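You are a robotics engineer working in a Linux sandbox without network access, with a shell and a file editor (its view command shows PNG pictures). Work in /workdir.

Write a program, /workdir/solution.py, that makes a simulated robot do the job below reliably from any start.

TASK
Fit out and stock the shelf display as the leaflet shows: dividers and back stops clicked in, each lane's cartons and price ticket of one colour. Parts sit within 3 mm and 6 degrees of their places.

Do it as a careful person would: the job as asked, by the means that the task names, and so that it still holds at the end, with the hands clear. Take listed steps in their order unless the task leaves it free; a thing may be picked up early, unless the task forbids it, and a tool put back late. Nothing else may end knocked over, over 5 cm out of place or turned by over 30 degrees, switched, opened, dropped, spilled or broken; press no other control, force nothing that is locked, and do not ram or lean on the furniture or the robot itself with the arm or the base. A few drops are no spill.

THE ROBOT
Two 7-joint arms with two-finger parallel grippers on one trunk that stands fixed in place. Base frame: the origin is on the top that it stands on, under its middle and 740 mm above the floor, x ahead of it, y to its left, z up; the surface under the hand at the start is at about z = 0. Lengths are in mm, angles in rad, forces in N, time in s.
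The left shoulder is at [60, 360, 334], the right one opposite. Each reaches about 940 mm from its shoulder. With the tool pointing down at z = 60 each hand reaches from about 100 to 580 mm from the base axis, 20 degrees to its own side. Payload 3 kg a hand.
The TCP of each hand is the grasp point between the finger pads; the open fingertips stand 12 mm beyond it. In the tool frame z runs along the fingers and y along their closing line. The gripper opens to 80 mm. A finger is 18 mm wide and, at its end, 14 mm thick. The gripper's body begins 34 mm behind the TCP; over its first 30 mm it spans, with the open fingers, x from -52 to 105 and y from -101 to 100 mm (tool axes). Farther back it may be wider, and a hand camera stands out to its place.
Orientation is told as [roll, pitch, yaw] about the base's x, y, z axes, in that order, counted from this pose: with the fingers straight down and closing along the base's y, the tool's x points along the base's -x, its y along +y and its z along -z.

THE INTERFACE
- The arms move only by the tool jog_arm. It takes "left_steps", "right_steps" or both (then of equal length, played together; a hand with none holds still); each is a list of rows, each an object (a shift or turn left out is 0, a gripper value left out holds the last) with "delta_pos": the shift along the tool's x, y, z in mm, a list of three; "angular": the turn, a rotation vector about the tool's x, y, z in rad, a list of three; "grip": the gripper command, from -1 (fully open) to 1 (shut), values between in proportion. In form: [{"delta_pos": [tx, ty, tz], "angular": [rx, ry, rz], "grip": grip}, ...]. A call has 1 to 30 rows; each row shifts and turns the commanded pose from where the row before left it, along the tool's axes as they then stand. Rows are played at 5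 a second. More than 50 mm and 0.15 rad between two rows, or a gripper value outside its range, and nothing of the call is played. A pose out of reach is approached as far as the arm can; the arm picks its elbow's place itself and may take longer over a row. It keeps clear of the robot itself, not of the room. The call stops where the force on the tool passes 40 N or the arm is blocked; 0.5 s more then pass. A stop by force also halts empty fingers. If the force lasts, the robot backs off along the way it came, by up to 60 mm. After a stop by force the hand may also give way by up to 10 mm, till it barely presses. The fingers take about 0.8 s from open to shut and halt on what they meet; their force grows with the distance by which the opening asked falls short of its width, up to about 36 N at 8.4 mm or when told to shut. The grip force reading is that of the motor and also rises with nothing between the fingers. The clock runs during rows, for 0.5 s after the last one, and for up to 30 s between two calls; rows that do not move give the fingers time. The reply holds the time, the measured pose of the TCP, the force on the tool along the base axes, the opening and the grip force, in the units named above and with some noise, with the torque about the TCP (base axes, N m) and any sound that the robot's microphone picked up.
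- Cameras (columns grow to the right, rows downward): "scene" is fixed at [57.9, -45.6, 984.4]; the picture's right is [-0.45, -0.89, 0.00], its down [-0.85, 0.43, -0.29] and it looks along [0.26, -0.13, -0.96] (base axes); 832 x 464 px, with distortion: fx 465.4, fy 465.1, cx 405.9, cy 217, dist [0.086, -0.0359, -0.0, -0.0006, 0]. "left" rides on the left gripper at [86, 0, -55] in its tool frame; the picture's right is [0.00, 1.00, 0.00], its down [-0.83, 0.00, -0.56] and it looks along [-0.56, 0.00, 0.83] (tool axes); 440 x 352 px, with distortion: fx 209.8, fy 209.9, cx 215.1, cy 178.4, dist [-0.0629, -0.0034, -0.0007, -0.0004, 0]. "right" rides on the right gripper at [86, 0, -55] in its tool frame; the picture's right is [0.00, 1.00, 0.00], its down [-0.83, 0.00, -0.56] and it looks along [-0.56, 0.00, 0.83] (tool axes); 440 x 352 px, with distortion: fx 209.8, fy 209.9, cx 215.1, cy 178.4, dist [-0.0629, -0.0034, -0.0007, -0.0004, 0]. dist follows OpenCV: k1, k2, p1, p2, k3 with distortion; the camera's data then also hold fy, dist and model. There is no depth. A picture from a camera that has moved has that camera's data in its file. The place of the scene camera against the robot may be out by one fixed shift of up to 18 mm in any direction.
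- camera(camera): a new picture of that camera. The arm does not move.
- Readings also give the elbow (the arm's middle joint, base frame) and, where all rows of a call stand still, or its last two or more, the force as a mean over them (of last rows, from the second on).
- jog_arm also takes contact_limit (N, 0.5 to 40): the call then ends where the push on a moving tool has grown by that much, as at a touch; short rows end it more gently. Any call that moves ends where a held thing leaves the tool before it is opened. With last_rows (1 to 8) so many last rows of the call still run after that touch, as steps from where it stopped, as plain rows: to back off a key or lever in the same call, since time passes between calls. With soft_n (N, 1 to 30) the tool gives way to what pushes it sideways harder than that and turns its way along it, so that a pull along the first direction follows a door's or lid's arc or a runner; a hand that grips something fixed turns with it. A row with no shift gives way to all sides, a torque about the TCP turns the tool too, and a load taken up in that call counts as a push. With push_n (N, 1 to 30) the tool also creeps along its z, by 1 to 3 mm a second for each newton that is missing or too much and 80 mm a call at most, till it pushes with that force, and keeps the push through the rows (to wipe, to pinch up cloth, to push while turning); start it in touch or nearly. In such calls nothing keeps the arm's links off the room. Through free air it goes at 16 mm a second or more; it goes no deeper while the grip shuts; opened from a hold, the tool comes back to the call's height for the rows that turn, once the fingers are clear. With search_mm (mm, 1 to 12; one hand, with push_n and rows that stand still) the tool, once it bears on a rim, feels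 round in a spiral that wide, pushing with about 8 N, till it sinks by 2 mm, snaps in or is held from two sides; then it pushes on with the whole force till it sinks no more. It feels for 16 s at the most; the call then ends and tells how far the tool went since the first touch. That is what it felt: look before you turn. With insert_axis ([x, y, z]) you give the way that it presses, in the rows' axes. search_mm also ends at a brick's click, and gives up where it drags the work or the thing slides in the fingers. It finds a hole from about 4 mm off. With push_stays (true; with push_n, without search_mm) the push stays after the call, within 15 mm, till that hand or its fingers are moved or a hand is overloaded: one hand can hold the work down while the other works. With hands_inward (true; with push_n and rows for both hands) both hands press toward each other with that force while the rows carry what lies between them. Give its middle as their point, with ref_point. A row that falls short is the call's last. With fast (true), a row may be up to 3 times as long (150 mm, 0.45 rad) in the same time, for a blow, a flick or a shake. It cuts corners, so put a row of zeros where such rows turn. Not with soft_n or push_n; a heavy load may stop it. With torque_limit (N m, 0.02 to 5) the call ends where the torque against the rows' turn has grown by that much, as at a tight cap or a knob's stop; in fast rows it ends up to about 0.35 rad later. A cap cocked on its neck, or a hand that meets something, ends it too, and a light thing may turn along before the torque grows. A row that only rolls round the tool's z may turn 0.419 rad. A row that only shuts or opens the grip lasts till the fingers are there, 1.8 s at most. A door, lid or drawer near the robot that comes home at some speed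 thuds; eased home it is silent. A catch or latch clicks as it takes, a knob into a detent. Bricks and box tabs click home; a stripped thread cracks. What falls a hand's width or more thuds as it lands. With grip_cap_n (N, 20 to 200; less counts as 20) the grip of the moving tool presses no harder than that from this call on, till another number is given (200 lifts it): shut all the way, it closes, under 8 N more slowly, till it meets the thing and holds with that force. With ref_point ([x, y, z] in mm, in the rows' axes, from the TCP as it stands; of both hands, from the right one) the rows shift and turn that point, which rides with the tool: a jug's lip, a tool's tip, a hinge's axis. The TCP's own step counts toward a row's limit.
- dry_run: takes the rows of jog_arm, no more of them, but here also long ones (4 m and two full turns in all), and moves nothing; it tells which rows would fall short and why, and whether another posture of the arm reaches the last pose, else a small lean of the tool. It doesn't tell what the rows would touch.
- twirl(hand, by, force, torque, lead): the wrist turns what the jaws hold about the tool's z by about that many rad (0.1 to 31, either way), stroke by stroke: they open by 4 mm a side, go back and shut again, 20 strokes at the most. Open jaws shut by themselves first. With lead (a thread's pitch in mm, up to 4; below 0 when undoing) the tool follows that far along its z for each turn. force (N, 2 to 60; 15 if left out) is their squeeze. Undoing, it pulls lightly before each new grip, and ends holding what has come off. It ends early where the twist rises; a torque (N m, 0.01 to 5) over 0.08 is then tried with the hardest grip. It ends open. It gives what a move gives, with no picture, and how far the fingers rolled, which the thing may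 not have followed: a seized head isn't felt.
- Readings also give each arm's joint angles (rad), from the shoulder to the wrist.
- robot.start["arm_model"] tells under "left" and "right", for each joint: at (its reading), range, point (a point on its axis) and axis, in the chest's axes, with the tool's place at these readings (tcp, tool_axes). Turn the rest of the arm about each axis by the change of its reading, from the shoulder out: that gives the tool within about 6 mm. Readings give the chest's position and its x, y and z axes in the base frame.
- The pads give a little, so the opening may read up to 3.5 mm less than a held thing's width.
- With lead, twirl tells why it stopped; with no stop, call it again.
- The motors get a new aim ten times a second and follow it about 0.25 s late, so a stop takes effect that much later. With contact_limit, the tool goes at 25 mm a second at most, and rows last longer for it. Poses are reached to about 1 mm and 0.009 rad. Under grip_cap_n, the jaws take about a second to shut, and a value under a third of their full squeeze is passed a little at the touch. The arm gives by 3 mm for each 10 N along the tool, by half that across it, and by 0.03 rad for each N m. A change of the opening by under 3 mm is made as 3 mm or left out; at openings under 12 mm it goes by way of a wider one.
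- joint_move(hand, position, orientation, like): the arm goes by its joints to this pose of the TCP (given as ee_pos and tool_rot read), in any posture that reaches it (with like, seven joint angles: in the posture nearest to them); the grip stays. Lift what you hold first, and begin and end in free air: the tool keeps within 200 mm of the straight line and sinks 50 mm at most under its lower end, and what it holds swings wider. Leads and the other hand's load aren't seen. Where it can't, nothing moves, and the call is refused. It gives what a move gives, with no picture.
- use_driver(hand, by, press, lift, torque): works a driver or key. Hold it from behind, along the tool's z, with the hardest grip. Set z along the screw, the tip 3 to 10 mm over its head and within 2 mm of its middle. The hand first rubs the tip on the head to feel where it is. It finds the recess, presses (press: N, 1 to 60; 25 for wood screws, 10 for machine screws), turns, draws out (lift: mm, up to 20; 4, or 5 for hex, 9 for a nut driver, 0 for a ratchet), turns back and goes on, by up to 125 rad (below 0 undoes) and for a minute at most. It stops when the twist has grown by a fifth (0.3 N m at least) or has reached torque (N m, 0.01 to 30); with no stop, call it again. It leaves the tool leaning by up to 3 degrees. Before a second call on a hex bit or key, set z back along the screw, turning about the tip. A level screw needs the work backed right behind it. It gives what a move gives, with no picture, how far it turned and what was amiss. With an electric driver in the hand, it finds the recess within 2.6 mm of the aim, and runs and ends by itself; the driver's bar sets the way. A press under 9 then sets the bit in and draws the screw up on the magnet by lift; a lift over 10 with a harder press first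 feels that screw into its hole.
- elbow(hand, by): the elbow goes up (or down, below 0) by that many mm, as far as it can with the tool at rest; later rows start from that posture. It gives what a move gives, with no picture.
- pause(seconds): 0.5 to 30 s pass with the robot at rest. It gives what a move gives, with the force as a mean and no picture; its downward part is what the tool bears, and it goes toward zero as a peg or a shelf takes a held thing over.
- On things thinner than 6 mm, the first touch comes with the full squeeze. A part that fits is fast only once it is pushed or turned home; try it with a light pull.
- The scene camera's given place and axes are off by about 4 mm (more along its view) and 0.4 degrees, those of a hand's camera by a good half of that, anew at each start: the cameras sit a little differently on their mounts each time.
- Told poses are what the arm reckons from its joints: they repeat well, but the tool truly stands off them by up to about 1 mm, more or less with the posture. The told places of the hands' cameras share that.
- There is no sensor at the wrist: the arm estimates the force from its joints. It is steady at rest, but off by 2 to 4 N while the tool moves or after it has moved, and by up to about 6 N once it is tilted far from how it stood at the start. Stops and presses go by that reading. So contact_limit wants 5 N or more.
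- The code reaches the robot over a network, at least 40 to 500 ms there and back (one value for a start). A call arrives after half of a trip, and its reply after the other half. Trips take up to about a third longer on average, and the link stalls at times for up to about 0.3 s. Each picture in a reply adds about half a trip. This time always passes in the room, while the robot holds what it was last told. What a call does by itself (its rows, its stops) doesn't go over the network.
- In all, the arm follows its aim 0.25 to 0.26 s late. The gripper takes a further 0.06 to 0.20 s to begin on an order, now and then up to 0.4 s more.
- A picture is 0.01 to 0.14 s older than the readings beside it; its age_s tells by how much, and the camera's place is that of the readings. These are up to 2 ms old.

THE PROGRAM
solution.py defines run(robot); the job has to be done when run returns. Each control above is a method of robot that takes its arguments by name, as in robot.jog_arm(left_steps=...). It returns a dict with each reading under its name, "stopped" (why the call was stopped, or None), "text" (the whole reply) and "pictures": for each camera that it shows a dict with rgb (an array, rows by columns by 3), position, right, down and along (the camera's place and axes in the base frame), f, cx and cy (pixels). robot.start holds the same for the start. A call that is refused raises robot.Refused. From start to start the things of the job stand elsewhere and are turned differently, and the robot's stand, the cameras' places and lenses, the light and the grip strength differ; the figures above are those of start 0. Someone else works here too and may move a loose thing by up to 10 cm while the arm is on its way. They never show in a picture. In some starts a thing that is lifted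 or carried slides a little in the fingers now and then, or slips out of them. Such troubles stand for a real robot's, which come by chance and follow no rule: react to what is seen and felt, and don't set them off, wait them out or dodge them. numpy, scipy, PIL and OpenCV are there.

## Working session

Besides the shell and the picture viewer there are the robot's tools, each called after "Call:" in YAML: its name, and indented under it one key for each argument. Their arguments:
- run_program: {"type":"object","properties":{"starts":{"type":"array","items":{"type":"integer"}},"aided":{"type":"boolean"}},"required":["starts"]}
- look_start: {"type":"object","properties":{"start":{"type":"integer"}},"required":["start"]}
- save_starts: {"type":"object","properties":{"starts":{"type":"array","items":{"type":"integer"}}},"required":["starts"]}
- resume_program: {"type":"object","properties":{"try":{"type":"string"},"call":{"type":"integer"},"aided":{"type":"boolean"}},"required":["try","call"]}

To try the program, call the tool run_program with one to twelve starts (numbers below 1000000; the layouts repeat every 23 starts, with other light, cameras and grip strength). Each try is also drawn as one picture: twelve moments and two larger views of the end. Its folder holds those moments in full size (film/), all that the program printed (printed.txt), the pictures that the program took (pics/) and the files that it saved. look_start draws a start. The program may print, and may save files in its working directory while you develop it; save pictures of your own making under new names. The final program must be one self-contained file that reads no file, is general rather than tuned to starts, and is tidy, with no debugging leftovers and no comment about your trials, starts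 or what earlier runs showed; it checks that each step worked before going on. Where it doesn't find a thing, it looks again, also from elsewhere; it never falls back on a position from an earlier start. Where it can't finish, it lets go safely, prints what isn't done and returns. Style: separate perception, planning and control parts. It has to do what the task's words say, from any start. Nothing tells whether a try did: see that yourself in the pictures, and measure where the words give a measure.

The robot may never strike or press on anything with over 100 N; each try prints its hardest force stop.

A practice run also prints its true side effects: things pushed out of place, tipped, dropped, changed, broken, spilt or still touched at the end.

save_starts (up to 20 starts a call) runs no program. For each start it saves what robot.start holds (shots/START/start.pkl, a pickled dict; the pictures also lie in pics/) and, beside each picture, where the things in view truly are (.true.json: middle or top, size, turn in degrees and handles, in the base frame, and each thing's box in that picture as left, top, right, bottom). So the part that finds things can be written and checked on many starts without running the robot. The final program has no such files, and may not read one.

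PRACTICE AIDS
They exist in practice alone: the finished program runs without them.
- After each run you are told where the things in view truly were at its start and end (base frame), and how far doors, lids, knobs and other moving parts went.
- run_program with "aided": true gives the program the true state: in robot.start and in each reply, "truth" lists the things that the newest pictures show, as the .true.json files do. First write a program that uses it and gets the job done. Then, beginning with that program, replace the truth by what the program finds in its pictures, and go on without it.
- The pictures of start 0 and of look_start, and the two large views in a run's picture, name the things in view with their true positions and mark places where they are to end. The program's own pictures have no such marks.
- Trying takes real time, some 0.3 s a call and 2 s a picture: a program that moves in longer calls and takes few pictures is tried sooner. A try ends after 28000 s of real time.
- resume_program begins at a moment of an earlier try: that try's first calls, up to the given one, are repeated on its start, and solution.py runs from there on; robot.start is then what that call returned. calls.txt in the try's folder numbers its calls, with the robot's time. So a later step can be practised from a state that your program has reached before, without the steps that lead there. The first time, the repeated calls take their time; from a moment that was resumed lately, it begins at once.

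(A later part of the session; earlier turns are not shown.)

```bash
cd /workdir; cat > src/g_grasps.py <<'E'


# =============================================================================
# PLANNING: grasps, and how a hand gets to a part or to its place
# =============================================================================

HEADROOM = 32.0  # how far a travelling hand or load stays above the parts
TAKING_PLAY = 2.5  # the least room between an open finger and a part that is to be taken
PAD_POINTS = grid_of(np.arange(-8.5, 9), [0.0], np.arange(-2.5, 12))  # one to a square mm


@dataclass(eq=False)
class Grasp:
    """The tool's pose in a part's frame, and the part's width there. Only a firm grasp puts a part into its seat."""
    tool: np.ndarray
    width: float
    cost: float
    firm: bool


def pinches(kind, axis, width, tips, leans, cost=0.0, toward=-Z, skew=0.0, firm=True):
    """Grasps with the fingertips at these points, leaning about their closing line by some degrees from a direction.

    Those that leave the pads too little to hold, or bring the palm against the part, are left out."""
    found = []
    for tip, lean, closing in itertools.product(tips, np.radians(leans), (axis, -axis)):
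        along = rot_of(lean * axis) @ toward
        axes = np.column_stack([np.cross(closing, along), closing, along])
        tool = pose(np.array(tip) - FINGER_REACH * along, axes)
        held = (kind.boxes.distance(apply(tool, PAD_POINTS + (width / 2 - 0.5) * Y)).min(1) < 0).sum()
        if held >= 15 and PALM.at(tool).gap(kind.boxes) > 2:
            found.append(Grasp(pose(turn=rot_z(skew)) @ tool, width, cost + abs(lean) + 25 / held, firm))
    return found


def both_ways(*values):
    return sorted({side * value for value in values for side in (-1, 1)}, key=abs)


def flat_pinches(kind, axis, width, spot, normal):
    """Grasps of a flat part's edges, for when it lies on either face; the fingertips stay 0.7 mm over the bench."""
    depth = kind.size @ normal / 2 - 0.7
    return [grasp for side in (-1, 1) for grasp in
            pinches(kind, axis, width, [spot - side * depth * normal], [0], toward=-side * normal, firm=False)]


def divider_grasps(kind):
    leans = both_ways(0, 15, 30, 40)
    return (pinches(kind, X, 7, [(0, 9, 31)], leans) + pinches(kind, X, 7, [(0, 28, 33), (0, -14, 27)], leans, 0.6)
            + pinches(kind, X, 7, [(0, 58, 34), (0, -45, 20)], both_ways(0, 10, 25), 1.0, firm=False)
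            + flat_pinches(kind, Z, 50, np.array([0, 55, 25]), X))


def stop_grasps(kind):
    return (pinches(kind, Y, 4, [(0, -15, 42)], both_ways(0, 15, 30, 45))
            + pinches(kind, Y, 4, [(x, -15, 46) for x in (-9, 0, 9)], both_ways(0, 15, 30), 0.8)
            + pinches(kind, X, 36, [(0, y, 50) for y in (-20, -15, -10)], both_ways(0, 20), 1.0, firm=False)
            + pinches(kind, X, 36, [(0, y, 3) for y in (-4, 4, 9)], both_ways(0, 15, 30), toward=-Y, firm=False)
            + pinches(kind, X, 36, [(0, -9.3, 7.7)], [45], 1.0, toward=-Y, firm=False)
            + pinches(kind, X, 36, [(0, -2, 9)], (-10, -30, -50), toward=Y, firm=False)
            + [grasp for side in (-1, 1) for grasp in
               pinches(kind, Z, 6, [(6 * side, 7, 3)], [0], toward=-side * X, firm=False)])


def fence_grasps(kind):
    leans = both_ways(0, 8, 15, 30, 45)
    return (pinches(kind, Y, 3, [(0, 0, 21), (0, 0, 27)], leans)
            + pinches(kind, Y, 3, [(x, 0, 25) for x in (-13, 13)], leans, 0.6)
            + pinches(kind, X, 44, [(0, 0, 24)], leans)
            + pinches(kind, X, 44, [(0, y, 30) for y in (-5, 0, 5)], leans, 0.4)
            + flat_pinches(kind, X, 44, np.array([0, 0, 10]), Y))


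def carton_grasps(kind):
    leans = both_ways(0, 8, 15, 30, 45, 60)
    return (pinches(kind, X, 50, [(0, 0, z) for z in (60, 67, 71)], leans)
            + pinches(kind, X, 50, [(0, y, 68) for y in (-8, 8)], leans, 0.5)
            + pinches(kind, Y, 34, [(0, 0, 62), (0, 0, 69)], leans)
            + pinches(kind, Y, 34, [(x, 0, 64) for x in (-15, 15)], leans, 0.7)
            + [grasp for skew in both_ways(0.2, 0.4) for grasp in
               pinches(kind, Y, 34, [(x, 0, 62) for x in (-12, 12)], both_ways(15, 45), 2.5, skew=skew, firm=False)])


def ticket_grasps(kind):
    leans = both_ways(0, 4, 8, 14, 22, 30, 40, 50, 58)
    return (pinches(kind, X, 48, [(0, 0, 16), (0, 0, 22)], leans)
            + pinches(kind, X, 48, [(0, y, z) for y in (-4, 4) for z in (17, 22)], leans, 0.5)
            + pinches(kind, Y, 3, [(0, 0, 16)], both_ways(0, 15, 30))
            + flat_pinches(kind, X, 48, np.array([0, 0, 7]), Y))


GRASPS = {DIVIDER: divider_grasps(DIVIDER), STOP: stop_grasps(STOP), FENCE: fence_grasps(FENCE),
          CARTON: carton_grasps(CARTON), TICKET: ticket_grasps(TICKET),
          HEADER: pinches(HEADER, Y, 4, [(0, 0, 106)], both_ways(0, 15, 30)),
          **{kind: pinches(kind, Y, kind.size[1], [(0, 0, max(1.5, kind.size[2] - 14))], [0]) for kind, _ in HANDLES}}


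@dataclass
class Access:
    """How a hand gets down to a grasp: tool poses from over the `height` on, and postures for the first of them."""
    hand: str
    grasp: Grasp
    opening: float
    height: float
    tools: list
    joints: np.ndarray
    costs: np.ndarray

    @property
    def cost(self):
        return self.costs[0]


class Station:
    """A pose at which a part can be taken or left, with what stands round it.

    `rim` is the height of the socket or clip there, and `cost` that of the part's further way."""

    def __init__(self, place, part, where, cost=0.0, seat=None, rim=0.0):
        self.part, self.where, self.cost, self.seat, self.rim = part, where, cost, seat, rim
        self.room = place.room()
        self.fine = self.room + place.things([part]) + FOOT_ROOM
        self.coarse = self.room + place.things([part], fine=False)
        self.spaces = {hand: Space(hand, self.coarse, PARKED) for hand in HANDS}
        self.finger_room = functools.cache(self._finger_room)
        self.postures = functools.cache(self._postures)
        self.access = functools.cache(self._access)

    def _finger_room(self, grasp):
        """The widest useful opening that fits there, and what the tightness costs."""
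        tool = self.where @ grasp.tool
        palm_room = PALM.at(tool).gap(self.fine) if tool[2, 2] < -0.45 else 0
        if palm_room > 2:
            for play, room in ((7, 1.5), (5, 1.5), (3.5, 1.5), (TAKING_PLAY, 1), (1.6, 0)):
                opening = min(grasp.width + 2 * play + 24 * (not grasp.firm and self.part.kind is CARTON), FULL_OPENING)
                if finger_boxes(opening).at(tool).gap(self.fine) > room:
                    return opening, 1.0 / play + 1.5 * np.exp(-palm_room / 4)
        return 0.0, np.inf

    def _postures(self, hand, grasp):
        return self.spaces[hand].rated_postures([self.where @ grasp.tool], near_work=True)

    def least_cost(self, hand, grasp, taking):
        """A cost that the access with this hand and grasp will not fall below."""
        opening, tightness = self.finger_room(grasp) if grasp.firm or not self.seat else (0.0, np.inf)
        if opening < grasp.width + 2 * TAKING_PLAY * taking:
            return np.inf
        return tightness + self.postures(hand, grasp)[1].min(initial=np.inf)

    def _ways_up(self, hand, grasp, opening):
        """Chains of tool poses: straight up, or else slanting off, as near the arm's own foot or at full stretch."""
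        tool = self.where @ grasp.tool
        body = hand_boxes(opening) + self.part.kind.boxes.at(inverse(grasp.tool))
        outward = unit((tool[:3, 3] - SHOULDER[hand]) * (1, 1, 0))
        slants = [(0, 0, 0)] + [(turn, length, lean) for length, lean in ((70, 0), (70, 0.35), (130, 0.6))
                                for turn in (0, 0.8, -0.8, 1.6, -1.6, np.pi)]
        for (turn, length, lean), height in itertools.product(slants, (TALLEST_PART, TALLEST_LOOSE)):
            aside = rot_z(turn) @ outward
            top = moved(tool, np.concatenate([length * aside, lean * np.cross(Z, aside)]))
            top = shifted(top, (height + HEADROOM - body.at(top).corners()[..., 2].min()) * Z)
            lows = [[shifted(tool, low * Z)] for low in (40, 60, 85) if low < top[2, 3] - tool[2, 3]]
            yield height, [[tool, *low, top] for low in (lows if length else [[]])], (
                0.3 * bool(length) + lean + 0.8 * (height < TALLEST_PART))

    def _is_free(self, tools, grasp, opening):
        load = self.part.kind.boxes.at(inverse(grasp.tool))
        for tool in spaced(tools, 15)[1:]:
            aside = np.linalg.norm(tool[:2, 3] - tools[0][:2, 3]) > 1
            if (PALM.at(tool).gap(self.fine) < 2 + 3 * aside
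                    or finger_boxes(opening).at(tool).gap(self.fine) < 4 * aside
                    or load.at(tool).gap(self.coarse if aside else self.room) < 1 + 5 * aside):
                return False
        return hand_boxes(opening).at(tools[-1]).gap(self.fine) > 15

    def _access(self, hand, grasp):
        opening, tightness = self.finger_room(grasp)
        start, least = self.postures(hand, grasp)
        best = None
        for height, chains, detour in self._ways_up(hand, grasp, opening):
            if best and best.cost < least[0] + tightness + detour + 0.5:
                continue
            for tools in chains:
                joints, costs = self.spaces[hand].rated_postures(spaced(tools, 40), near_work=True, start=start[:40])
                if not len(joints) or best and best.cost < costs[0] + tightness + detour:
                    break
                if self._is_free(tools, grasp, opening):
                    best = Access(hand, grasp, opening, height, tools[::-1], joints, costs + tightness + detour)
                    break
        return best
E
cat > src/g_routes.py <<'E'


# =============================================================================
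# PLANNING: from where a part is to its place, by way of regrasps if need be
# =============================================================================

USUAL_COST = 1.3  # of an access
REGRASP_COST = 4.0
STAND_OFF = 70.0  # how far a hand stands back from the other before and after a handover


@dataclass
class Handover:
    """Where a part is passed on in the air, with the postures of the giving hand and of the one that stands off."""
    where: np.ndarray
    giver: np.ndarray
    taker: np.ndarray
    cost: float


@dataclass
class Carry:
    """A part's way from one station to another: in one grasp, or from hand to hand."""
    cost: float
    source: Station
    take: Access
    target: Station
    leave: Access
    handover: Handover = None


def cheapest(trials, limit=np.inf):
    """Each trial yields rising costs and at last its plan; the cheapest is always taken further, till one ends."""
    queue = [(0.0, k, trial) for k, trial in enumerate(trials)]
    while queue and queue[0][0] < limit:
        _, k, trial = heapq.heappop(queue)
        found = next(trial, np.inf)
        if not isinstance(found, float):
            return found
        heapq.heappush(queue, (found, k, trial))
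    return None


def accesses(cost, ends):
    """A trial of the accesses (station, hand, grasp, taking), quick checks first; returns the cost and the accesses."""
    costs, found = [USUAL_COST] * len(ends), []
    yield cost + sum(costs)
    for k, (station, hand, grasp, taking) in enumerate(ends):
        costs[k] = station.least_cost(hand, grasp, taking)
        yield cost + sum(costs)
    for k, (station, hand, grasp, _) in enumerate(ends):
        found.append(station.access(hand, grasp))
        costs[k] = found[-1].cost if found[-1] else np.inf
        yield cost + sum(costs)
    return cost + sum(costs), found


def direct_trial(source, target, hand, grasp, backward):
    order = -1 if backward else 1
    ends = [(source, hand, grasp, True), (target, hand, grasp, False)]
    cost, found = yield from accesses(grasp.cost + target.cost, ends[::order])
    take, leave = found[::order]
    yield Carry(cost, source, take, target, leave)


def backed(tool, distance):
    return tool @ pose(-distance * Z)


@functools.cache
def handover_room(given, taken):
    """The least gap between two hands that pass a part on in these grasps."""
    giver, taker = (hand_boxes(grasp.width + 14) for grasp in (given, taken))
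    return min(min(giver.at(given.tool).gap(taker.at(backed(taken.tool, back))),
                   giver.at(backed(given.tool, back)).gap(taker.at(taken.tool))) for back in (0, 15, 35, STAND_OFF))


def find_handover(place, kind, hand, given, taken):
    """A handover from `hand` to the other, low over the bench, with both tools slanting down toward the part."""
    obstacles = place.room(TALLEST_PART)
    ahead, toward = given.tool[:3, 2], taken.tool[:3, 2]
    across = unit(ahead - toward) * (1 if hand == "right" else -1)
    up = -unit(ahead + toward)
    level = np.array([np.cross(across, up), across, up])
    hands = Boxes.joined(hand_boxes(grasp.width + 14).at(grasp.tool) for grasp in (given, taken)) + kind.boxes
    found = []
    for (x, y), yaw, tilt in itertools.product(((400, 0), (400, -120), (330, -50)), (0, 0.5, -0.5), (0, 0.4, -0.4)):
        where = pose((x, y, 0), rot_z(yaw) @ rot_y(tilt) @ level)
        where = shifted(where, (TALLEST_PART + HEADROOM + 10 - hands.at(where).corners()[..., 2].min()) * Z)
        giving, taking = where @ given.tool, where @ taken.tool
        if hands.at(where).gap(obstacles) < 25:
            continue
        givers, first = Space(hand, obstacles, PARKED).rated_postures([backed(giving, STAND_OFF), giving], margin=15)
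        if len(givers):
            takers, second = Space(other_hand(hand), obstacles, givers[0]).rated_postures(
                spaced([taking, backed(taking, STAND_OFF)], 35), near_work=True, margin=15)
            if len(takers):
                found.append(Handover(where, givers[0], takers[0], first[0] + second[0]))
                if found[-1].cost < 2:
                    break
    return min(found, key=lambda handover: handover.cost, default=None)


def passed_trial(place, source, target, hand, given, taken):
    ends = [(source, hand, given, True), (target, other_hand(hand), taken, False)]
    cost, (take, leave) = yield from accesses(REGRASP_COST + given.cost + taken.cost + target.cost + 1.0, ends)
    handover = handover_room(given, taken) > 6 and find_handover(place, source.part.kind, hand, given, taken)
    if handover:
        yield cost + handover.cost / 2 - 1.0
        yield Carry(cost + handover.cost / 2 - 1.0, source, take, target, leave, handover)


def best_carry(place, source, targets, limit=np.inf, backward=False):
    """The cheapest carry to any of the targets. A part that lies may go from hand to hand, which sets it upright."""
    grasps = [grasp for grasp in GRASPS[source.part.kind] if (source.where @ grasp.tool)[2, 2] < -0.45]
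    trials = [direct_trial(source, target, hand, grasp, backward) for target in targets for grasp in grasps
              for hand in HANDS]
    if not is_upright(source.where):
        upright = [grasp for grasp in GRASPS[source.part.kind] if grasp.firm and grasp.cost < 1.2]
        trials += [passed_trial(place, source, target, hand, given, taken) for target in targets for given in grasps
                   for taken in upright if is_upright(target.where) and given.tool[:3, 2] @ taken.tool[:3, 2] < 0.3
                   for hand in HANDS]
    return cheapest(trials, limit)


def best_access(station, taking, limit=np.inf):
    def trial(hand, grasp):
        _, (access,) = yield from accesses(grasp.cost, [(station, hand, grasp, taking)])
        yield access

    return cheapest((trial(hand, grasp) for grasp in GRASPS[station.part.kind] for hand in HANDS), limit)


def seat_stations(place, part, seat):
    return [Station(place, part, place.base @ seat.pose @ like, 0.3 * k, seat, part.kind.rim)
            for k, like in enumerate(part.kind.likenesses)]


def bench_spots(place, part, count, away=()):
    """Free spots on the bench with the most room round them, preferring those that both hands reach."""
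    spots = grid_of(np.arange(160, place.ahead - 110, 15.0), np.arange(place.right + 120, place.left(), 15.0), [8.0])
    around = place.room()[1:] + place.things([part], fine=False) + FOOT_ROOM
    room = around.distance(spots).min(-1) - part.kind.size[:2].max() / 2
    reach = np.array([np.linalg.norm((spots - SHOULDER[hand])[:, :2], axis=1) for hand in HANDS])
    awkward = (np.maximum(reach - 680, 0) + np.maximum(290 - reach, 0)).clip(0, 150).sum(0)
    merit = np.where(room > 20, np.minimum(room, 70) - 0.3 * awkward, -np.inf)
    for point in away:
        merit[np.linalg.norm((spots - point)[:, :2], axis=1) < 170] = -np.inf
    found = []
    while len(found) < count and merit.max(initial=-np.inf) > -np.inf:
        found.append(spots[merit.argmax(), :2])
        merit[np.linalg.norm(spots[:, :2] - found[-1], axis=1) < 100] = -np.inf
    return found


def bench_stations(place, part, rest, count, away=()):
    """Spots on the bench for a part that rests on one of its faces."""
    rest = shifted(rest, -apply(rest, part.kind.middle) * (1, 1, 0))
    return [Station(place, part, flat_pose(*spot, yaw) @ rest) for spot in bench_spots(place, part, count, away)
            for yaw in np.arange(0, 2 * np.pi / len(part.kind.likenesses), np.pi / 4)]


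def resting_stations(place, part):
    """Where a part can wait between two carries."""
    kind = part.kind
    lying = [] if is_upright(part.pose) else bench_stations(place, part, kind.rest_of(part.pose), 2)
    if kind in (CARTON, STOP):
        return lying + bench_stations(place, part, np.eye(4), 4)
    others = Boxes.joined(other.boxes() for other in place.parts if other is not part)
    clips = [Station(place, part, where @ stand @ like, 1.0, rim=CLIP_HEIGHT) for holder, where in place.holders()
             for held, stand in holder.poses() if held.size[:2].min() == kind.size[:2].min() for like in kind.likenesses]
    slots = [Station(place, part, place.base @ seat.pose @ like, rim=seat.kind.rim) for step in STEPS for seat in step
             if kind in (FENCE, TICKET) and seat.kind in (kind, TICKET) for like in kind.likenesses]
    return lying + [station for station in clips + slots if kind.boxes.at(station.where).gap(others) > 0
                    and misplacement(kind, station.where, part.pose)[0] > 10]


def waypoints(place, part, targets, limit=np.inf):
    """Ever more resting stations from which a part gets on to the targets: in one carry, then in two."""
    waiting, ends = resting_stations(place, part), list(targets)
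    for _ in range(2):
        onward = [(rest, best_carry(place, rest, ends, limit - REGRASP_COST - 2, backward=True)) for rest in waiting]
        waiting = [rest for rest, carry in onward if not carry]
        for rest, carry in onward:
            if carry:
                rest.cost += REGRASP_COST + carry.cost
                ends.append(rest)
        yield ends[len(targets):]


def route(place, part, seat, limit=np.inf):
    """The first carry of a part's cheapest way to its seat, with the cost of the whole way; None if there is none."""
    source, targets = Station(place, part, part.pose), seat_stations(place, part, seat)
    best = best_carry(place, source, targets, limit)
    limit = best.cost if best else limit
    if limit > REGRASP_COST + 5 and best_access(source, True) and any(best_access(end, False) for end in targets):
        for rests in waypoints(place, part, targets, limit):
            best = best_carry(place, source, rests, limit) or best
            if best:
                break
    return best
E
cat > src/g_tasks.py <<'E'


# =============================================================================
# PLANNING: what to do next
# =============================================================================

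LONGEST_DRAG, WIDEST_TURN = 42.0, 0.35  # the base stays well within 5 cm and 30 degrees of how it stood
DRAG_RADIUS = 106.0  # the mean lever of the base's friction on the bench


def next_carry(place, seats):
    """The next carry toward filling the seats: for the first seat that can be served, with the handiest part."""
    for seat in seats:
        best = None
        for part in place.candidates(seat):
            best = route(place, part, seat, best.cost if best else np.inf) or best
        if best:
            return best
    for seat in seats:
        for part in place.candidates(seat):
            carry = clearing_carry(place, part, seat)
            if carry:
                return carry
    return None


def clearing_carry(place, part, seat):
    """A carry that takes a loose part out of the way between another part and its seat."""
    points = [part.middle(), apply(place.base @ seat.pose, part.kind.middle)]

    def distance(other):
        return min(np.linalg.norm(other.middle() - point) for point in points)

    near = sorted((other for other in place.parts if other is not part and not other.seat
                   and other.kind in (CARTON, STOP) and distance(other) < 190), key=distance)
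    if near and route(place.without(near), part, seat):
        culprits = (other for other in near if route(place.without([other]), part, seat))
        for other in itertools.chain(culprits, near):
            spots = bench_stations(place, other, other.kind.rest_of(other.pose), 4, points)
            carry = best_carry(place, Station(place, other, other.pose), spots)
            if carry:
                return carry
    return None


def early_carry(place, seats, later_seats):
    """A carry that rescues a part for later seats, if filling these seats would leave no room to take it."""
    later = place.filled(seats)
    for seat in later_seats:
        for part in later.candidates(seat):
            bare = later.without([other for other in later.parts if other.kind is CARTON and not other.seat
                                  and other is not part])
            near = BASE_BULK.at(place.base).distance(part.middle()).min() < 150
            if part.kind is seats[0].kind or not near or best_access(Station(bare, part, part.pose), True, 7.0):
                continue
            for rests in waypoints(later, part, seat_stations(bare, part, seat)):
                rests = [Station(place, part, rest.where, rest.cost, rim=rest.rim) for rest in rests
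                         if part.kind.boxes.at(rest.where).gap(place.things([part])) > -1]
                carry = best_carry(place, Station(place, part, part.pose), rests)
                if carry:
                    return carry
    return None


def crampedness(base):
    """By how many mm the seats of a base at this pose stand too near to an arm's foot for an easy reach."""
    seats = [seat for step in STEPS for seat in step]
    points = apply(base, [seat.pose[:3, 3] for seat in seats])
    distance = np.min([np.linalg.norm((points - SHOULDER[hand])[:, :2], axis=1) for hand in HANDS], 0)
    return np.linalg.norm(np.maximum([205 + 25 * (seat.pose[1, 3] < -30) for seat in seats] - distance, 0))


def dragged(base, point, shift, steps=10):
    """The poses that the base slides through when one of its points is drawn along a straight line."""
    poses = [base]
    for _ in range(steps):
        lever = poses[-1][:3, :3] @ point * (1, 1, 0)
        turn = np.cross(lever, shift / steps) / (DRAG_RADIUS ** 2 + lever @ lever)
        poses.append(moved(poses[-1], np.concatenate([shift / steps, turn]), apply(poses[-1], point)))
    return poses


def base_drag(place, home):
    """A grasp on the base, and the poses through which to slide it clear of an arm's foot; None if that won't help."""
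    around = place.room()[1:] + place.without([], base=True).things()
    room = min(BASE_BOXES[:1].at(place.base).gap(around), 6.0) - 0.5
    options = []
    for (kind, spot), heading, length in itertools.product(HANDLES, np.arange(24) * np.pi / 12, range(20, 81, 10)):
        poses = dragged(place.base, spot[:3, 3], length * rot_z(heading) @ X)
        distance, angle = apart(home, poses[-1])
        if distance < LONGEST_DRAG and angle < WIDEST_TURN:
            options.append((crampedness(poses[-1]) + 0.1 * length + 20 * angle, kind, spot, poses))
    for cost, kind, spot, poses in sorted(options, key=lambda option: option[0]):
        if cost > crampedness(place.base) - 15:
            break
        if min(BASE_BOXES[:1].at(where).gap(around) for where in poses[2::2]) > room:
            handle, after = Part(kind, kind.colours[0], place.base @ spot), copy.copy(place)
            after.base = poses[-1]
            carry = best_carry(place, Station(place, handle, handle.pose), [Station(after, handle, after.base @ spot)], 6.0)
            if carry:
                return carry, poses
    return None
E
python3 - <<'E'
import re
s=open('src/a_geometry.py').read()
s=s.replace("import functools\nimport itertools\nfrom dataclasses import dataclass, field","import copy\nimport functools\nimport heapq\nimport itertools\nfrom dataclasses import dataclass")
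s=s.replace('''def wrap(angle):''','''def is_upright(a):
    return a[2, 2] > 0.9


def wrap(angle):''')
open('src/a_geometry.py','w').write(s)

s=open('src/d_models.py').read()
s=s.replace('''    def _block(self, colour):''','''    def rest_of(self, where):
        """The rest that is most like a pose, but for a turn about the vertical and for the part's symmetries."""
        rests = [rest @ like for rest in self.rests for like in self.likenesses]
        return max(rests, key=lambda rest: rest[2, :3] @ where[2, :3])

    def _block(self, colour):''')
s=s.replace('''

@dataclass
class Holder:''','''
# Pairs of socket walls by which the base can be gripped, each with its pose on the base.
HANDLES = [(kind, flat_pose(x, y, yaw, PLATE)) for kind, y, yaw in (
    (Kind("header's slot", (18, 11, 21), 0, ("dark",)), HEADER_ROW, 0),
    (Kind("stop's seat", (18, 43, 6), 0, ("dark",)), STOP_ROW - 7, QUARTER),
    (Kind("front slots", (18, 34, 7), 0, ("dark",)), (FENCE_ROW + TICKET_ROW) / 2, 0)) for x in LANES]


@dataclass
class Holder:''')
open('src/d_models.py','w').write(s)

s=open('src/e_workplace.py').read()
s=s.replace("TALLEST_PART = 140.0\n","TALLEST_PART = 140.0\nTALLEST_LOOSE = 90.0\n")
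s=s.replace("    pose: np.ndarray\n\n    @property\n    def edges","    pose: np.ndarray\n    seat: Seat = None\n\n    @property\n    def edges")
s=s.replace('''    def room(self, over_parts=False):
        """Bench, walls and leaflet; what is not known is taken to be full up to the tallest thing's height."""''','''    def room(self, height=0.0):
        """Walls, leaflet and the bench, filled to a height; what is not known is taken to be full."""''')
s=s.replace("TALLEST_PART if over_parts or not known else 0","height if known else TALLEST_PART")
s=s.replace('''    def floor_at(self, point):''','''    def candidates(self, seat):
        return [part for part in self.parts
                if part.kind is seat.kind and part.colour == seat.colour(self.lanes) and not part.seat]

    def without(self, parts, base=False):
        other = copy.copy(self)
        other.parts, other.base = [part for part in self.parts if part not in parts], None if base else self.base
        return other

    def filled(self, seats):
        """The workplace as it will be once these seats are filled."""
        later = self
        for seat in seats:
            later = later.without(later.candidates(seat)[:1])
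            later.parts.append(Part(seat.kind, seat.colour(self.lanes), self.base @ seat.pose, seat))
        return later

    def floor_at(self, point):''')
open('src/e_workplace.py','w').write(s)

s=open('src/f_motion.py').read()
a=s.index("    def rated_postures"); b=s.index("def other_hand")
s=s[:a]+'''    def rated_postures(self, tools, near_work=False, margin=8.0, start=None):
        """Postures at the last tool pose, and their costs, in which the arm has followed all the poses; best first."""
        joints = postures(self.hand, tools[0]) if start is None else start
        joints = joints[np.abs(joints[:, 2]) < 1.6]
        cost = np.zeros(len(joints))
        for k, tool in enumerate(tools):
            if k and len(joints):
                joints, reached = follow(self.hand, joints, tool)
                keep = reached & (limit_margin(joints) > 0.04)
                joints, cost = joints[keep], cost[keep]
            if not len(joints):
                break
            room = self.clearance(joints, near_work)
            cost = np.maximum(cost, posture_cost(self.hand, joints) + 3 * np.exp(-np.maximum(room, 0) / 20))
            joints, cost = joints[room > margin], cost[room > margin]
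        order = np.argsort(cost)
        return joints[order], cost[order]


'''+s[b:]
open('src/f_motion.py','w').write(s)
s=open('src/i_arms.py').read()
s=s.replace("def space(self, hand, over_parts=False, without=(), load=None, other=None):\n        obstacles = self.place.room(over_parts)","def space(self, hand, height=TALLEST_PART, without=(), load=None, other=None):\n        obstacles = self.place.room(height)").replace("self.space(hand, over_parts=True)","self.space(hand)").replace("over_parts=True, ","")
open('src/i_arms.py','w').write(s)
E
cat > dev/feas.py <<'E'
exec(open('/workdir/dev/load.py').read())
def lean(a): return round(float(np.degrees(np.arccos(min(1,-a.tools[-1][2,2])))))
def fl(a): return ('F' if abs(a.joints[0][4])>1.7 else '')+('*' if len(a.tools)>2 else '')+('_' if a.height<100 else '')+(f"<{lean(a)}" if lean(a) else '')
def desc(c): return c.source.part.kind.name[0]+f"{c.take.cost+c.leave.cost+c.take.grasp.cost:.0f}"+c.take.hand[0]+(c.leave.hand[0] if c.handover else '')+fl(c.take)+'/'+fl(c.leave)
def do(c):
    p=c.source.part; p.pose=c.target.where; p.seat=c.target.seat
if __name__=='__main__':
  for n in ([int(a) for a in sys.argv[2:]] or list(range(23)))[int(sys.argv[1])::2]:
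    W=layout(n); out=[]; t=time.time(); N=0
    d=base_drag(W,W.base)
    if d: out.append(f"DRAG {crampedness(W.base):.0f}>{crampedness(d[1][-1]):.0f} {d[0].source.part.name[:6]} {D(inverse(W.base)@d[1][-1])[[0,1,5]].round()}"); W.base=d[1][-1]
    for k,step in enumerate(STEPS):
        for _ in range(4):
            c=early_carry(W,step,[s for st in STEPS[k+1:] for s in st])
            if not c: break
            out.append('[early '+desc(c)+']'); do(c); N+=1
        for _ in range(12):
            seats=[s for s in step if not any(p.seat is s for p in W.parts)]
            if not seats: break
            c=next_carry(W,seats)
            if not c:
                out.append('FAIL '+seats[0].kind.name+str([s.pose[0,3] for s in seats])); W=W.filled(seats); break
            if not c.target.seat: out.append('['+desc(c)+']')
            elif c.cost>5.5: out.append(desc(c))
            do(c); N+=1
    print(n,f'{time.time()-t:.0f}s N{N}',' '.join(out),flush=True)
E
export OMP_NUM_THREADS=1; python3 -c "
import time;t=time.time()
exec(open('/workdir/dev/load.py').read()); print(time.time()-t,{k.name:len(v) for k,v in GRASPS.items()})"
(timeout 560 python3 dev/feas.py 0 > /tmp/f0.txt 2>&1 &  timeout 560 python3 dev/feas.py 1 > /tmp/f1.txt 2>&1; wait); sort -n /tmp/f0.txt /tmp/f1.txt
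```

```text
0.5877976417541504 {'divider': 58, 'back stop': 102, 'fence': 144, 'carton': 262, 'ticket': 198, 'header': 8, "header's slot": 2, "stop's seat": 2, 'front slots': 2}
0 77s N21 [c2r<45/<45] b4rl<15/ f6l<8/<8
1 162s N23 b7rlF_/ [f3r<45/<45] [t4r<40/<40] [t4r<50/<50]
2 111s N22 b2lr/<15 f6r<30/<30 [c3l*<30/<30] c6r<15/<15 t7r<58/*<58 t5l<22/<22 [t6l<4/<4] t6l<8/<8
3 28s N21 [f3l<8/<8] t6l<30/<30
4 182s N20 
5 123s N21 DRAG 31>0 front  [ 21. -21.   1.] b5rlF*<15/ [f3r<45/<45]
6 64s N21 [c8r*<30/<30] t7r<58/*<58 t6l*<4/<4
7 112s N22 b5rl*<15/ [c2l/] b3lr/<15 f6l<8/<8 [early t4l<22/<22] t7r<58/*<58 t7l<22/<22
```

```bash
cd /workdir; export OMP_NUM_THREADS=1; python3 -m cProfile -s cumtime dev/feas.py 0 4 2>&1 | head -50 | cut -c1-150
```

```text
4 229s N20 
         177091603 function calls (176876903 primitive calls) in 229.615 seconds

   Ordered by: cumulative time

   ncalls  tottime  percall  cumtime  percall filename:lineno(function)
    387/1    0.006    0.000  229.616  229.616 {built-in method builtins.exec}
        1    0.002    0.002  229.616  229.616 feas.py:1(<module>)
       65    0.038    0.001  227.694    3.503 _all.py:1537(cheapest)
39168/39167    0.011    0.000  227.609    0.006 {built-in method builtins.next}
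    66974    0.049    0.000  227.578    0.003 _all.py:1549(accesses)
      596    0.108    0.000  214.197    0.359 _all.py:1491(_access)
    18255    1.167    0.000  211.017    0.012 _all.py:1276(rated_postures)
       28    0.011    0.000  127.539    4.555 _all.py:1631(best_access)
    25133    0.011    0.000  127.491    0.005 _all.py:1632(trial)
        7    0.001    0.000  126.023   18.003 _all.py:1752(early_carry)
    46523   15.681    0.000  101.958    0.002 _all.py:1198(clearance)
       20    0.000    0.000  101.896    5.095 _all.py:1717(next_carry)
       35    0.016    0.000  101.896    2.911 _all.py:1696(route)
       37    0.011    0.000  100.181    2.708 _all.py:1618(best_carry)
    41892    0.019    0.000  100.111    0.002 _all.py:1563(direct_trial)
    43042    4.163    0.000   83.207    0.002 _all.py:321(follow)
    72822   12.311    0.000   70.039    0.001 _all.py:155(distance)
   181633    7.288    0.000   66.018    0.000 _all.py:310(jacobian)
  2213116   65.748    0.000   65.748    0.000 {method 'reduce' of 'numpy.ufunc' objects}
  1324828   13.361    0.000   45.859    0.000 numeric.py:1556(cross)
   306488    0.164    0.000   41.135    0.000 {method 'max' of 'numpy.ndarray' objects}
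   306488    0.098    0.000   40.971    0.000 _methods.py:41(_amax)
  3974484    7.808    0.000   29.251    0.000 numeric.py:1482(moveaxis)
   404152    8.942    0.000   28.433    0.000 _all.py:248(link_frames)
    46523    0.807    0.000   22.888    0.000 _all.py:1299(posture_cost)
   291480    5.838    0.000   19.859    0.000 _all.py:45(rotvec_of)
  7948982   11.401    0.000   18.048    0.000 numeric.py:1420(normalize_axis_tuple)
   199937    0.122    0.000   17.035    0.000 {method 'sum' of 'numpy.ndarray' objects}
   199937    0.068    0.000   16.913    0.000 _methods.py:49(_sum)
  3295716   14.270    0.000   15.889    0.000 _all.py:19(_plane_turn)
    10418    0.023    0.000   13.318    0.001 _all.py:1459(least_cost)
  2056989    0.594    0.000   10.618    0.000 _all.py:37(rot_z)
     3751    0.010    0.000   10.450    0.003 _all.py:1456(_postures)
   291480    4.513    0.000    8.779    0.000 numeric.py:2373(isclose)
    14922    0.176    0.000    8.125    0.001 _all.py:100(spaced)
    46761    3.534    0.000    7.363    0.000 _all.py:268(sphere_places)
  1238719    0.353    0.000    6.218    0.000 _all.py:33(rot_y)
    85601    0.594    0.000    5.664    0.000 _all.py:95(between)
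   164016    1.129    0.000    5.481    0.000 _linalg.py:2623(norm)
    25386    0.866    0.000    4.236    0.000 _all.py:164(gap)
    46523    3.372    0.000    3.812    0.000 _linalg.py:1689(svd)
  1165920    1.304    0.000    3.608    0.000 fromnumeric.py:89(_wrapreduction_any_all)
 15897964    2.306    0.000    3.406    0.000 numeric.py:1469(<genexpr>)
   874440    0.535    0.000    3.351    0.000 fromnumeric.py:2589(all)
```

```bash
cd /workdir; python3 - <<'E'
s=open('src/a_geometry.py').read()
a=s.index("def rot_of(vector):"); b=s.index("def pose(place")
s=s[:a]+'''def rot_of(vector):
    return cv2.Rodrigues(np.asarray(vector, float))[0]


def rotvec_of(turn):
    sine = axial(turn)
    angle = np.arctan2(np.linalg.norm(sine), (np.trace(turn) - 1) / 2)
    return unit(sine) * angle if angle < 3 else Rotation.from_matrix(turn).as_rotvec()


def axial(turn):
    """A turn's axis times the sine of its angle."""
    return (turn[..., (2, 0, 1), (1, 2, 0)] - turn[..., (1, 2, 0), (2, 0, 1)]) / 2


'''+s[b:]
a=s.index('        points = np.asarray(points, float)\n        local = points.reshape'); b=s.index("    def gap(self, other)")
s=s[:a]+'''        points = np.asarray(points, np.float32)
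        flat, offsets = points.reshape(-1, 3), np.einsum("ki,kij->jk", self.middle, self.axes).astype(np.float32)
        x, y, z = (np.abs(flat @ self.axes[:, :, k].T.astype(np.float32) - offsets[k]) - self.half[:, k].astype(np.float32)
                   for k in range(3))
        outside = np.sqrt(np.maximum(x, 0) ** 2 + np.maximum(y, 0) ** 2 + np.maximum(z, 0) ** 2)
        return (outside + np.minimum(np.maximum(np.maximum(x, y), z), 0)).reshape(points.shape[:-1] + (len(self),))

'''+s[b:]
open('src/a_geometry.py','w').write(s)
s=open('src/b_robot.py').read()
a=s.index("def jacobian(")
s=s[:a]+'''def jacobian(hand, frames):
    """Tool shift (in units of 300 mm) and turn for each joint's turn: shape (..., 6, 7)."""
    levers = np.stack([frames[HAND_LINK][0] - origin for origin, _ in frames[1:]], -1) / 300.0
    axes = np.stack([axes[..., :, 1 if k % 2 else 2] for k, (_, axes) in enumerate(frames[1:])], -1) * JOINT_SIGN[hand]
    return np.concatenate([np.cross(axes, levers, axis=-2), axes], -2)


def follow(hand, joints, tool, rounds=6):
    """The postures that reach a nearby tool pose with the least change, and whether they do."""
    joints = np.array(joints, float)
    for _ in range(rounds + 1):
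        frames = link_frames(hand, joints)
        place, axes = frames[HAND_LINK]
        error = np.concatenate([(tool[:3, 3] - place) / 300.0, axial(tool[:3, :3] @ np.swapaxes(axes, -1, -2))], -1)
        if np.abs(error).max() < 1e-3:
            break
        jac = jacobian(hand, frames)
        square = jac @ np.swapaxes(jac, -1, -2) + 1e-4 * np.eye(6)
        joints += np.clip((np.swapaxes(jac, -1, -2) @ np.linalg.solve(square, error[..., None]))[..., 0], -0.4, 0.4)
    return joints, np.abs(error).max(-1) < 3e-3
'''
open('src/b_robot.py','w').write(s)
s=open('src/f_motion.py').read()
s=s.replace("np.linalg.svd(jacobian(hand, joints), compute_uv=False)","np.linalg.svd(jacobian(hand, link_frames(hand, joints)), compute_uv=False)")
open('src/f_motion.py','w').write(s)
s=open('src/g_grasps.py').read()
a=s.index("    def _access(self")
s=s[:a]+'''    def _access(self, hand, grasp):
        opening, tightness = self.finger_room(grasp)
        start, least = self.postures(hand, grasp)
        found = []
        for height, chains, detour in self._ways_up(hand, grasp, opening):
            for tools in chains:
                joints, costs = self.spaces[hand].rated_postures(spaced(tools, 50), near_work=True, start=start[:30:2])
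                if not len(joints):
                    break
                if self._is_free(tools, grasp, opening):
                    found.append(Access(hand, grasp, opening, height, tools[::-1], joints, costs + tightness + detour))
                    break
            if found and (found[-1].cost < least[0] + tightness + 1.2 or len(found) > 2):
                break
        return min(found, key=lambda access: access.cost, default=None)
'''
open('src/g_grasps.py','w').write(s)
s=open('src/g_routes.py').read()
a=s.index("def cheapest("); b=s.index("def accesses(")
s=s[:a]+'''def cheapest(trials, limit=np.inf):
    """Each trial yields rising costs and at last its plan; the cheapest goes on, and those far on are favoured."""
    queue = [(0.0, 0, k, trial) for k, trial in enumerate(trials)]
    while queue:
        _, stage, k, trial = heapq.heappop(queue)
        found = next(trial, np.inf)
        if not isinstance(found, float):
            return found
        if found < limit:
            heapq.heappush(queue, (found - 0.25 * stage, stage + 1, k, trial))
    return None


'''+s[b:]
s=s.replace("costs[k] = found[-1].cost if found[-1] else np.inf","costs[k] = float(found[-1].cost) if found[-1] else np.inf")
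s=s.replace("costs[k] = station.least_cost(hand, grasp, taking)","costs[k] = float(station.least_cost(hand, grasp, taking))")
open('src/g_routes.py','w').write(s)
E
grep -n "rotvec_of\|rot_of" src/c_edges.py src/e_*.py src/h_rig.py | head -20; export OMP_NUM_THREADS=1; python3 -m cProfile -s tottime dev/feas.py 0 4 2>&1 | head -22 | cut -c1-150
```

```text
src/c_edges.py:259:    return pose(pivot + change[:3]) @ pose(turn=rot_of(change[3:])) @ pose(-pivot) @ where
src/e_finding.py:45:        return mounts[hand] @ pose(own[:3], rot_of(own[3:]))
src/h_rig.py:85:    return [{"delta_pos": change[:3, 3].tolist(), "angular": rotvec_of(change[:3, :3]).tolist()} for change in changes]
4 62s N20 
         48479755 function calls (48359102 primitive calls) in 62.474 seconds

   Ordered by: internal time

   ncalls  tottime  percall  cumtime  percall filename:lineno(function)
    37225    6.859    0.000   21.512    0.001 _all.py:1201(clearance)
  1642045    6.415    0.000    7.084    0.000 _all.py:19(_plane_turn)
   816599    4.183    0.000    4.183    0.000 {method 'reduce' of 'numpy.ufunc' objects}
   199470    3.768    0.000   12.377    0.000 _all.py:255(link_frames)
   170452    2.785    0.000    7.220    0.000 numeric.py:1556(cross)
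    37463    2.327    0.000    5.016    0.000 _all.py:275(sphere_places)
   242156    2.241    0.000    2.445    0.000 _all.py:166(<genexpr>)
    60539    2.233    0.000    5.246    0.000 _all.py:162(distance)
    34706    2.154    0.000   19.738    0.001 _all.py:324(follow)
   128060    1.831    0.000    9.173    0.000 _all.py:317(jacobian)
  1022726    1.531    0.000    2.409    0.000 numeric.py:1420(normalize_axis_tuple)
   228359    1.502    0.000    1.502    0.000 _all.py:51(axial)
    37225    1.441    0.000    1.708    0.000 _linalg.py:1689(svd)
   268404    1.392    0.000    1.627    0.000 shape_base.py:380(stack)
   511356    1.097    0.000    3.974    0.000 numeric.py:1482(moveaxis)
   350535    1.089    0.000    3.428    0.000 _linalg.py:2623(norm)
```

```bash
cd /workdir; export OMP_NUM_THREADS=1; cat > /tmp/m.py <<'E'
import sys; __name__='x'
exec(open('/workdir/dev/feas.py').read())
import collections
C=collections.Counter(); old=Station._access
def acc(s,h,g):
    t=time.time(); r=old(s,h,g); k=(s.part.kind.name,tuple(s.where[:2,3].round()),h,bool(r)); C[k]+=time.time()-t; N[k]+=1
    if not r: EX[k]=(s,h,g)
    return r
N=collections.Counter(); EX={}
Station._access=acc
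__name__='__main__'; sys.argv=['',0,4]
src=open('/workdir/dev/feas.py').read(); NN=N
exec(src[src.index("if __name__"):].replace('N=0','M=0').replace('N+=1','M+=1').replace('N{N}','N{M}'))
for k,t in C.most_common(10): print(k,round(t,1),N[k])
k=[k for k,t in C.most_common() if k in EX][0]; s,h,g=EX[k]; print(k,D(g.tool),s.postures(h,g)[0][:3],s.postures(h,g)[1][:3])
for height,chains,det in s._ways_up(h,g,s.finger_room(g)[0]):
    print(height,round(det,1),[(len(s.spaces[h].rated_postures(spaced(t,50),near_work=True,start=s.postures(h,g)[0][:30:2])[0]),s._is_free(t,g,s.finger_room(g)[0])) for t in chains],end='; ')
E
python3 /tmp/m.py
```

```text
4 50s N20 
('fence', (np.float64(194.0), np.float64(-532.0)), 'right', False) 19.7 149
('ticket', (np.float64(147.0), np.float64(-522.0)), 'right', False) 8.3 72
('carton', (np.float64(302.0), np.float64(-397.0)), 'right', False) 6.7 66
('carton', (np.float64(294.0), np.float64(-361.0)), 'right', False) 3.2 36
('back stop', (np.float64(257.0), np.float64(-547.0)), 'right', False) 1.0 8
('carton', (np.float64(404.0), np.float64(-752.0)), 'right', True) 0.9 57
('fence', (np.float64(177.0), np.float64(-606.0)), 'right', True) 0.5 20
('back stop', (np.float64(257.0), np.float64(-547.0)), 'right', True) 0.5 10
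('fence', (np.float64(177.0), np.float64(-606.0)), 'right', False) 0.3 2
('ticket', (np.float64(147.0), np.float64(-522.0)), 'right', True) 0.3 22
('fence', (np.float64(194.0), np.float64(-532.0)), 'right', False) [   1.67    0.     38.88   -0.   -172.     -0.  ] [[-0.93  0.32 -0.27  2.7  -2.54 -0.29 -3.11]
 [-0.87  0.32 -0.33  2.71 -2.47 -0.3  -3.19]
 [-0.82  0.33 -0.4   2.72 -2.41 -0.31 -3.27]] [1.59 1.61 1.63]
140.0 0.0 [(0, np.True_)]; 90.0 0.8 [(0, True)]; 140.0 0.3 [(0, np.True_), (0, np.True_), (0, np.True_)]; 90.0 1.1 [(0, np.True_), (0, np.True_), (0, np.True_)]; 140.0 0.3 [(0, np.True_), (0, np.True_), (0, np.True_)]; 90.0 1.1 [(0, np.True_), (0, np.True_), (0, np.True_)]; 140.0 0.3 [(0, np.True_), (0, np.True_), (0, np.True_)]; 90.0 1.1 [(0, np.True_), (0, np.True_), (0, np.True_)]; 140.0 0.3 [(0, np.True_), (0, np.True_), (0, np.True_)]; 90.0 1.1 [(0, np.True_), (0, np.True_), (0, np.True_)]; 140.0 0.3 [(0, np.True_), (0, np.True_), (0, np.True_)]; 90.0 1.1 [(0, np.True_), (0, np.True_), (0, np.True_)]; 140.0 0.3 [(0, True), (0, True), (0, True)]; 90.0 1.1 [(0, np.True_), (0, np.True_), (0, np.True_)]; 140.0 0.6 [(0, np.True_), (0, np.True_), (0, np.True_)]; 90.0 1.4 [(0, np.True_), (0, np.True_), (0, np.True_)]; 140.0 0.6 [(0, np.True_), (0, np.True_), (0, np.True_)]; 90.0 1.4 [(0, np.True_), (0, np.True_), (0, np.True_)]; 140.0 0.6 [(0, np.True_), (0, np.True_), (0, np.True_)]; 90.0 1.4 [(0, np.True_), (0, np.True_), (0, np.True_)]; 140.0 0.6 [(0, np.True_), (0, np.True_), (0, np.True_)]; 90.0 1.4 [(0, np.True_), (0, np.True_), (0, np.True_)]; 140.0 0.6 [(0, np.True_), (0, np.True_), (0, np.True_)]; 90.0 1.4 [(0, np.True_), (0, np.True_), (0, np.True_)]; 140.0 0.6 [(0, True), (0, True), (0, True)]; 90.0 1.4 [(0, False), (0, False), (0, np.True_)]; 140.0 0.9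 [(0, np.True_), (0, np.True_), (0, np.True_)]; 90.0 1.7 [(0, True), (0, True), (0, True)]; 140.0 0.9 [(0, np.True_), (0, np.True_), (0, np.True_)]; 90.0 1.7 [(0, True), (0, True), (0, True)]; 140.0 0.9 [(0, np.True_), (0, np.True_), (0, np.True_)]; 90.0 1.7 [(0, np.True_), (0, np.True_), (0, np.True_)]; 140.0 0.9 [(0, np.True_), (0, np.True_), (0, np.True_)]; 90.0 1.7 [(0, np.True_), (0, np.True_), (0, np.True_)]; 140.0 0.9 [(0, np.True_), (0, np.True_), (0, np.True_)]; 90.0 1.7 [(0, np.True_), (0, np.True_), (0, np.True_)]; 140.0 0.9 [(0, False), (0, True), (0, True)]; 90.0 1.7 [(0, False), (0, False), (0, False)]; 
```

```bash
cd /workdir; export OMP_NUM_THREADS=1; python3 - <<'E'
s=open('src/g_grasps.py').read()
a=s.index("        slants = [(0, 0, 0)]"); b=s.index("    def _is_free")
s=s[:a]+'''        for (turn, length, lean), height in itertools.product(SLANTS, (TALLEST_PART, TALLEST_LOOSE)):
            top = moved(tool, np.concatenate([length * rot_z(turn) @ outward, lean * np.cross(Z, outward)]))
            top = shifted(top, (height + HEADROOM - body.at(top).corners()[..., 2].min()) * Z)
            lows = [[shifted(tool, low * Z)] for low in (35, 55, 85) if low < top[2, 3] - tool[2, 3]]
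            detour = 0.003 * length + abs(lean) + 0.8 * (height < TALLEST_PART)
            yield height, [[tool, *low, top] for low in (lows if length else [[]])], detour

'''+s[b:]
s=s.replace('''PAD_POINTS = grid''','''# Ways up from a grasp: the heading from the line away from the shoulder, the length along it, and the tool's outward lean.
SLANTS = [(0, 0, 0), (0, 70, 0), (0, 60, -0.35), (0, 70, 0.35), (0, 100, -0.6), (0, 130, 0.6), (np.pi, 70, 0),
          *[(turn, 70, lean) for lean in (0, -0.4) for turn in (1.3, -1.3)]]
PAD_POINTS = grid''')
open('src/g_grasps.py','w').write(s)
E
(timeout 570 python3 dev/feas.py 0 > /tmp/f0.txt 2>&1 &  timeout 570 python3 dev/feas.py 1 > /tmp/f1.txt 2>&1; wait); sort -n /tmp/f0.txt /tmp/f1.txt
```

```text
0 13s N22 [early t10rF*_<8/<8] [c4r<45/*<45] b4rl/ f6l<8/<8
1 16s N21 b7rlF*/ f7rF*<8/<8 f5r*<30/<30 t7rF*<14/<14 [t4r<50/<50]
2 23s N22 b4lr/* f6r<30/<30 [c3l*<30/<30] c6rF*<15/<15 t7r<50/*<50 t5l<22/<22 [t7l<4/<4] t6l<8/<8
3 10s N21 [f3l<8/<8] f5l<15/<15 c5rF*<30/<30 t6l<30/<30
4 40s N20 
5 30s N21 DRAG 31>0 front  [ 21. -21.   1.] b5rlF<15/ [f3r<45/<45]
6 20s N20 c10rF*_/ t7r<58/*<58 t6l<4/<4
7 28s N22 b7rlF*_<30/ [c2l/] b4lr/* f6l<8/<8 [early t4l<22/<22] t7r<50/*<50 t7l<22/<22
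8 62s N24 DRAG 85>23 stop's [-10.  39.   1.] b6rF*<15/<15 [c2r/] b2rl/ f6rF*<15/<15 [f5r<45/<45] [c4l<30/<30] c8r<45/F<45 t9rF*<8/F_<8 t9r*<40/F*<40 [t5r<58/<58] t9r<14/F*<14
9 40s N21 DRAG 137>48 stop's [ 0. 40. -0.] b2rl/<15 t9r<8/F*<8 t10rF*<8/F*_<8 [t3r*<30/<30] t8r<14/F*<14
10 33s N20 DRAG 19>0 stop's [19. -7. -0.] b6rlF*<15/ f5r<15/<15 f10rF_<8/<8 c6r<60/<60 t5r<40/*<40
11 22s N22 [d4r/] [early t3l<4/<4] t7r<58/*<58
12 4s N20 b2lr/ FAIL carton[np.float64(-66.0)] [t4l*<14/<14] t6l<30/<30
13 37s N21 b5rl*<15/* t6rF*<14/<14 [t4r<40/<40]
14 5s N20 
15 58s N20 DRAG 136>59 header [  7.  38. -14.] d7rF*<15/<15 f7r<30/F*<30 t10r<8/F*_<8 t9r*<14/F*_<14 t13rF*<8/F_<8
16 6s N22 b4lr<15/ [f4l<8/<8] [c2r<45/<45] f6l<15/*<15
17 45s N20 DRAG 137>57 stop's [36. 17.  1.] [c2r/] FAIL ticket[np.float64(-66.0)]
18 10s N19 FAIL ticket[np.float64(66.0)]
19 28s N23 [c1l/] b4lr<15/* f6l<8/<8 [c7r<30/<30] t7r<50/*<50 t6l<14/<14 [t7l<4/<4] t6l<8/<8
20 37s N19 DRAG 148>76 front  [-23. -12. -13.] FAIL divider[np.float64(99.0)] b6r*<30/*<30 f7r<8/F*<8 [c3r/] t7r*<4/<4 t13rF*_<4/F*<4 FAIL ticket[np.float64(0.0)]
21 18s N22 [early t10rF*_<8/<8] [d3r<15/<15] f5l<8/<8 t6r<40/*<40
22 7s N20 [b4l/] t8l<30/*<30 FAIL ticket[np.float64(0.0)]
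```

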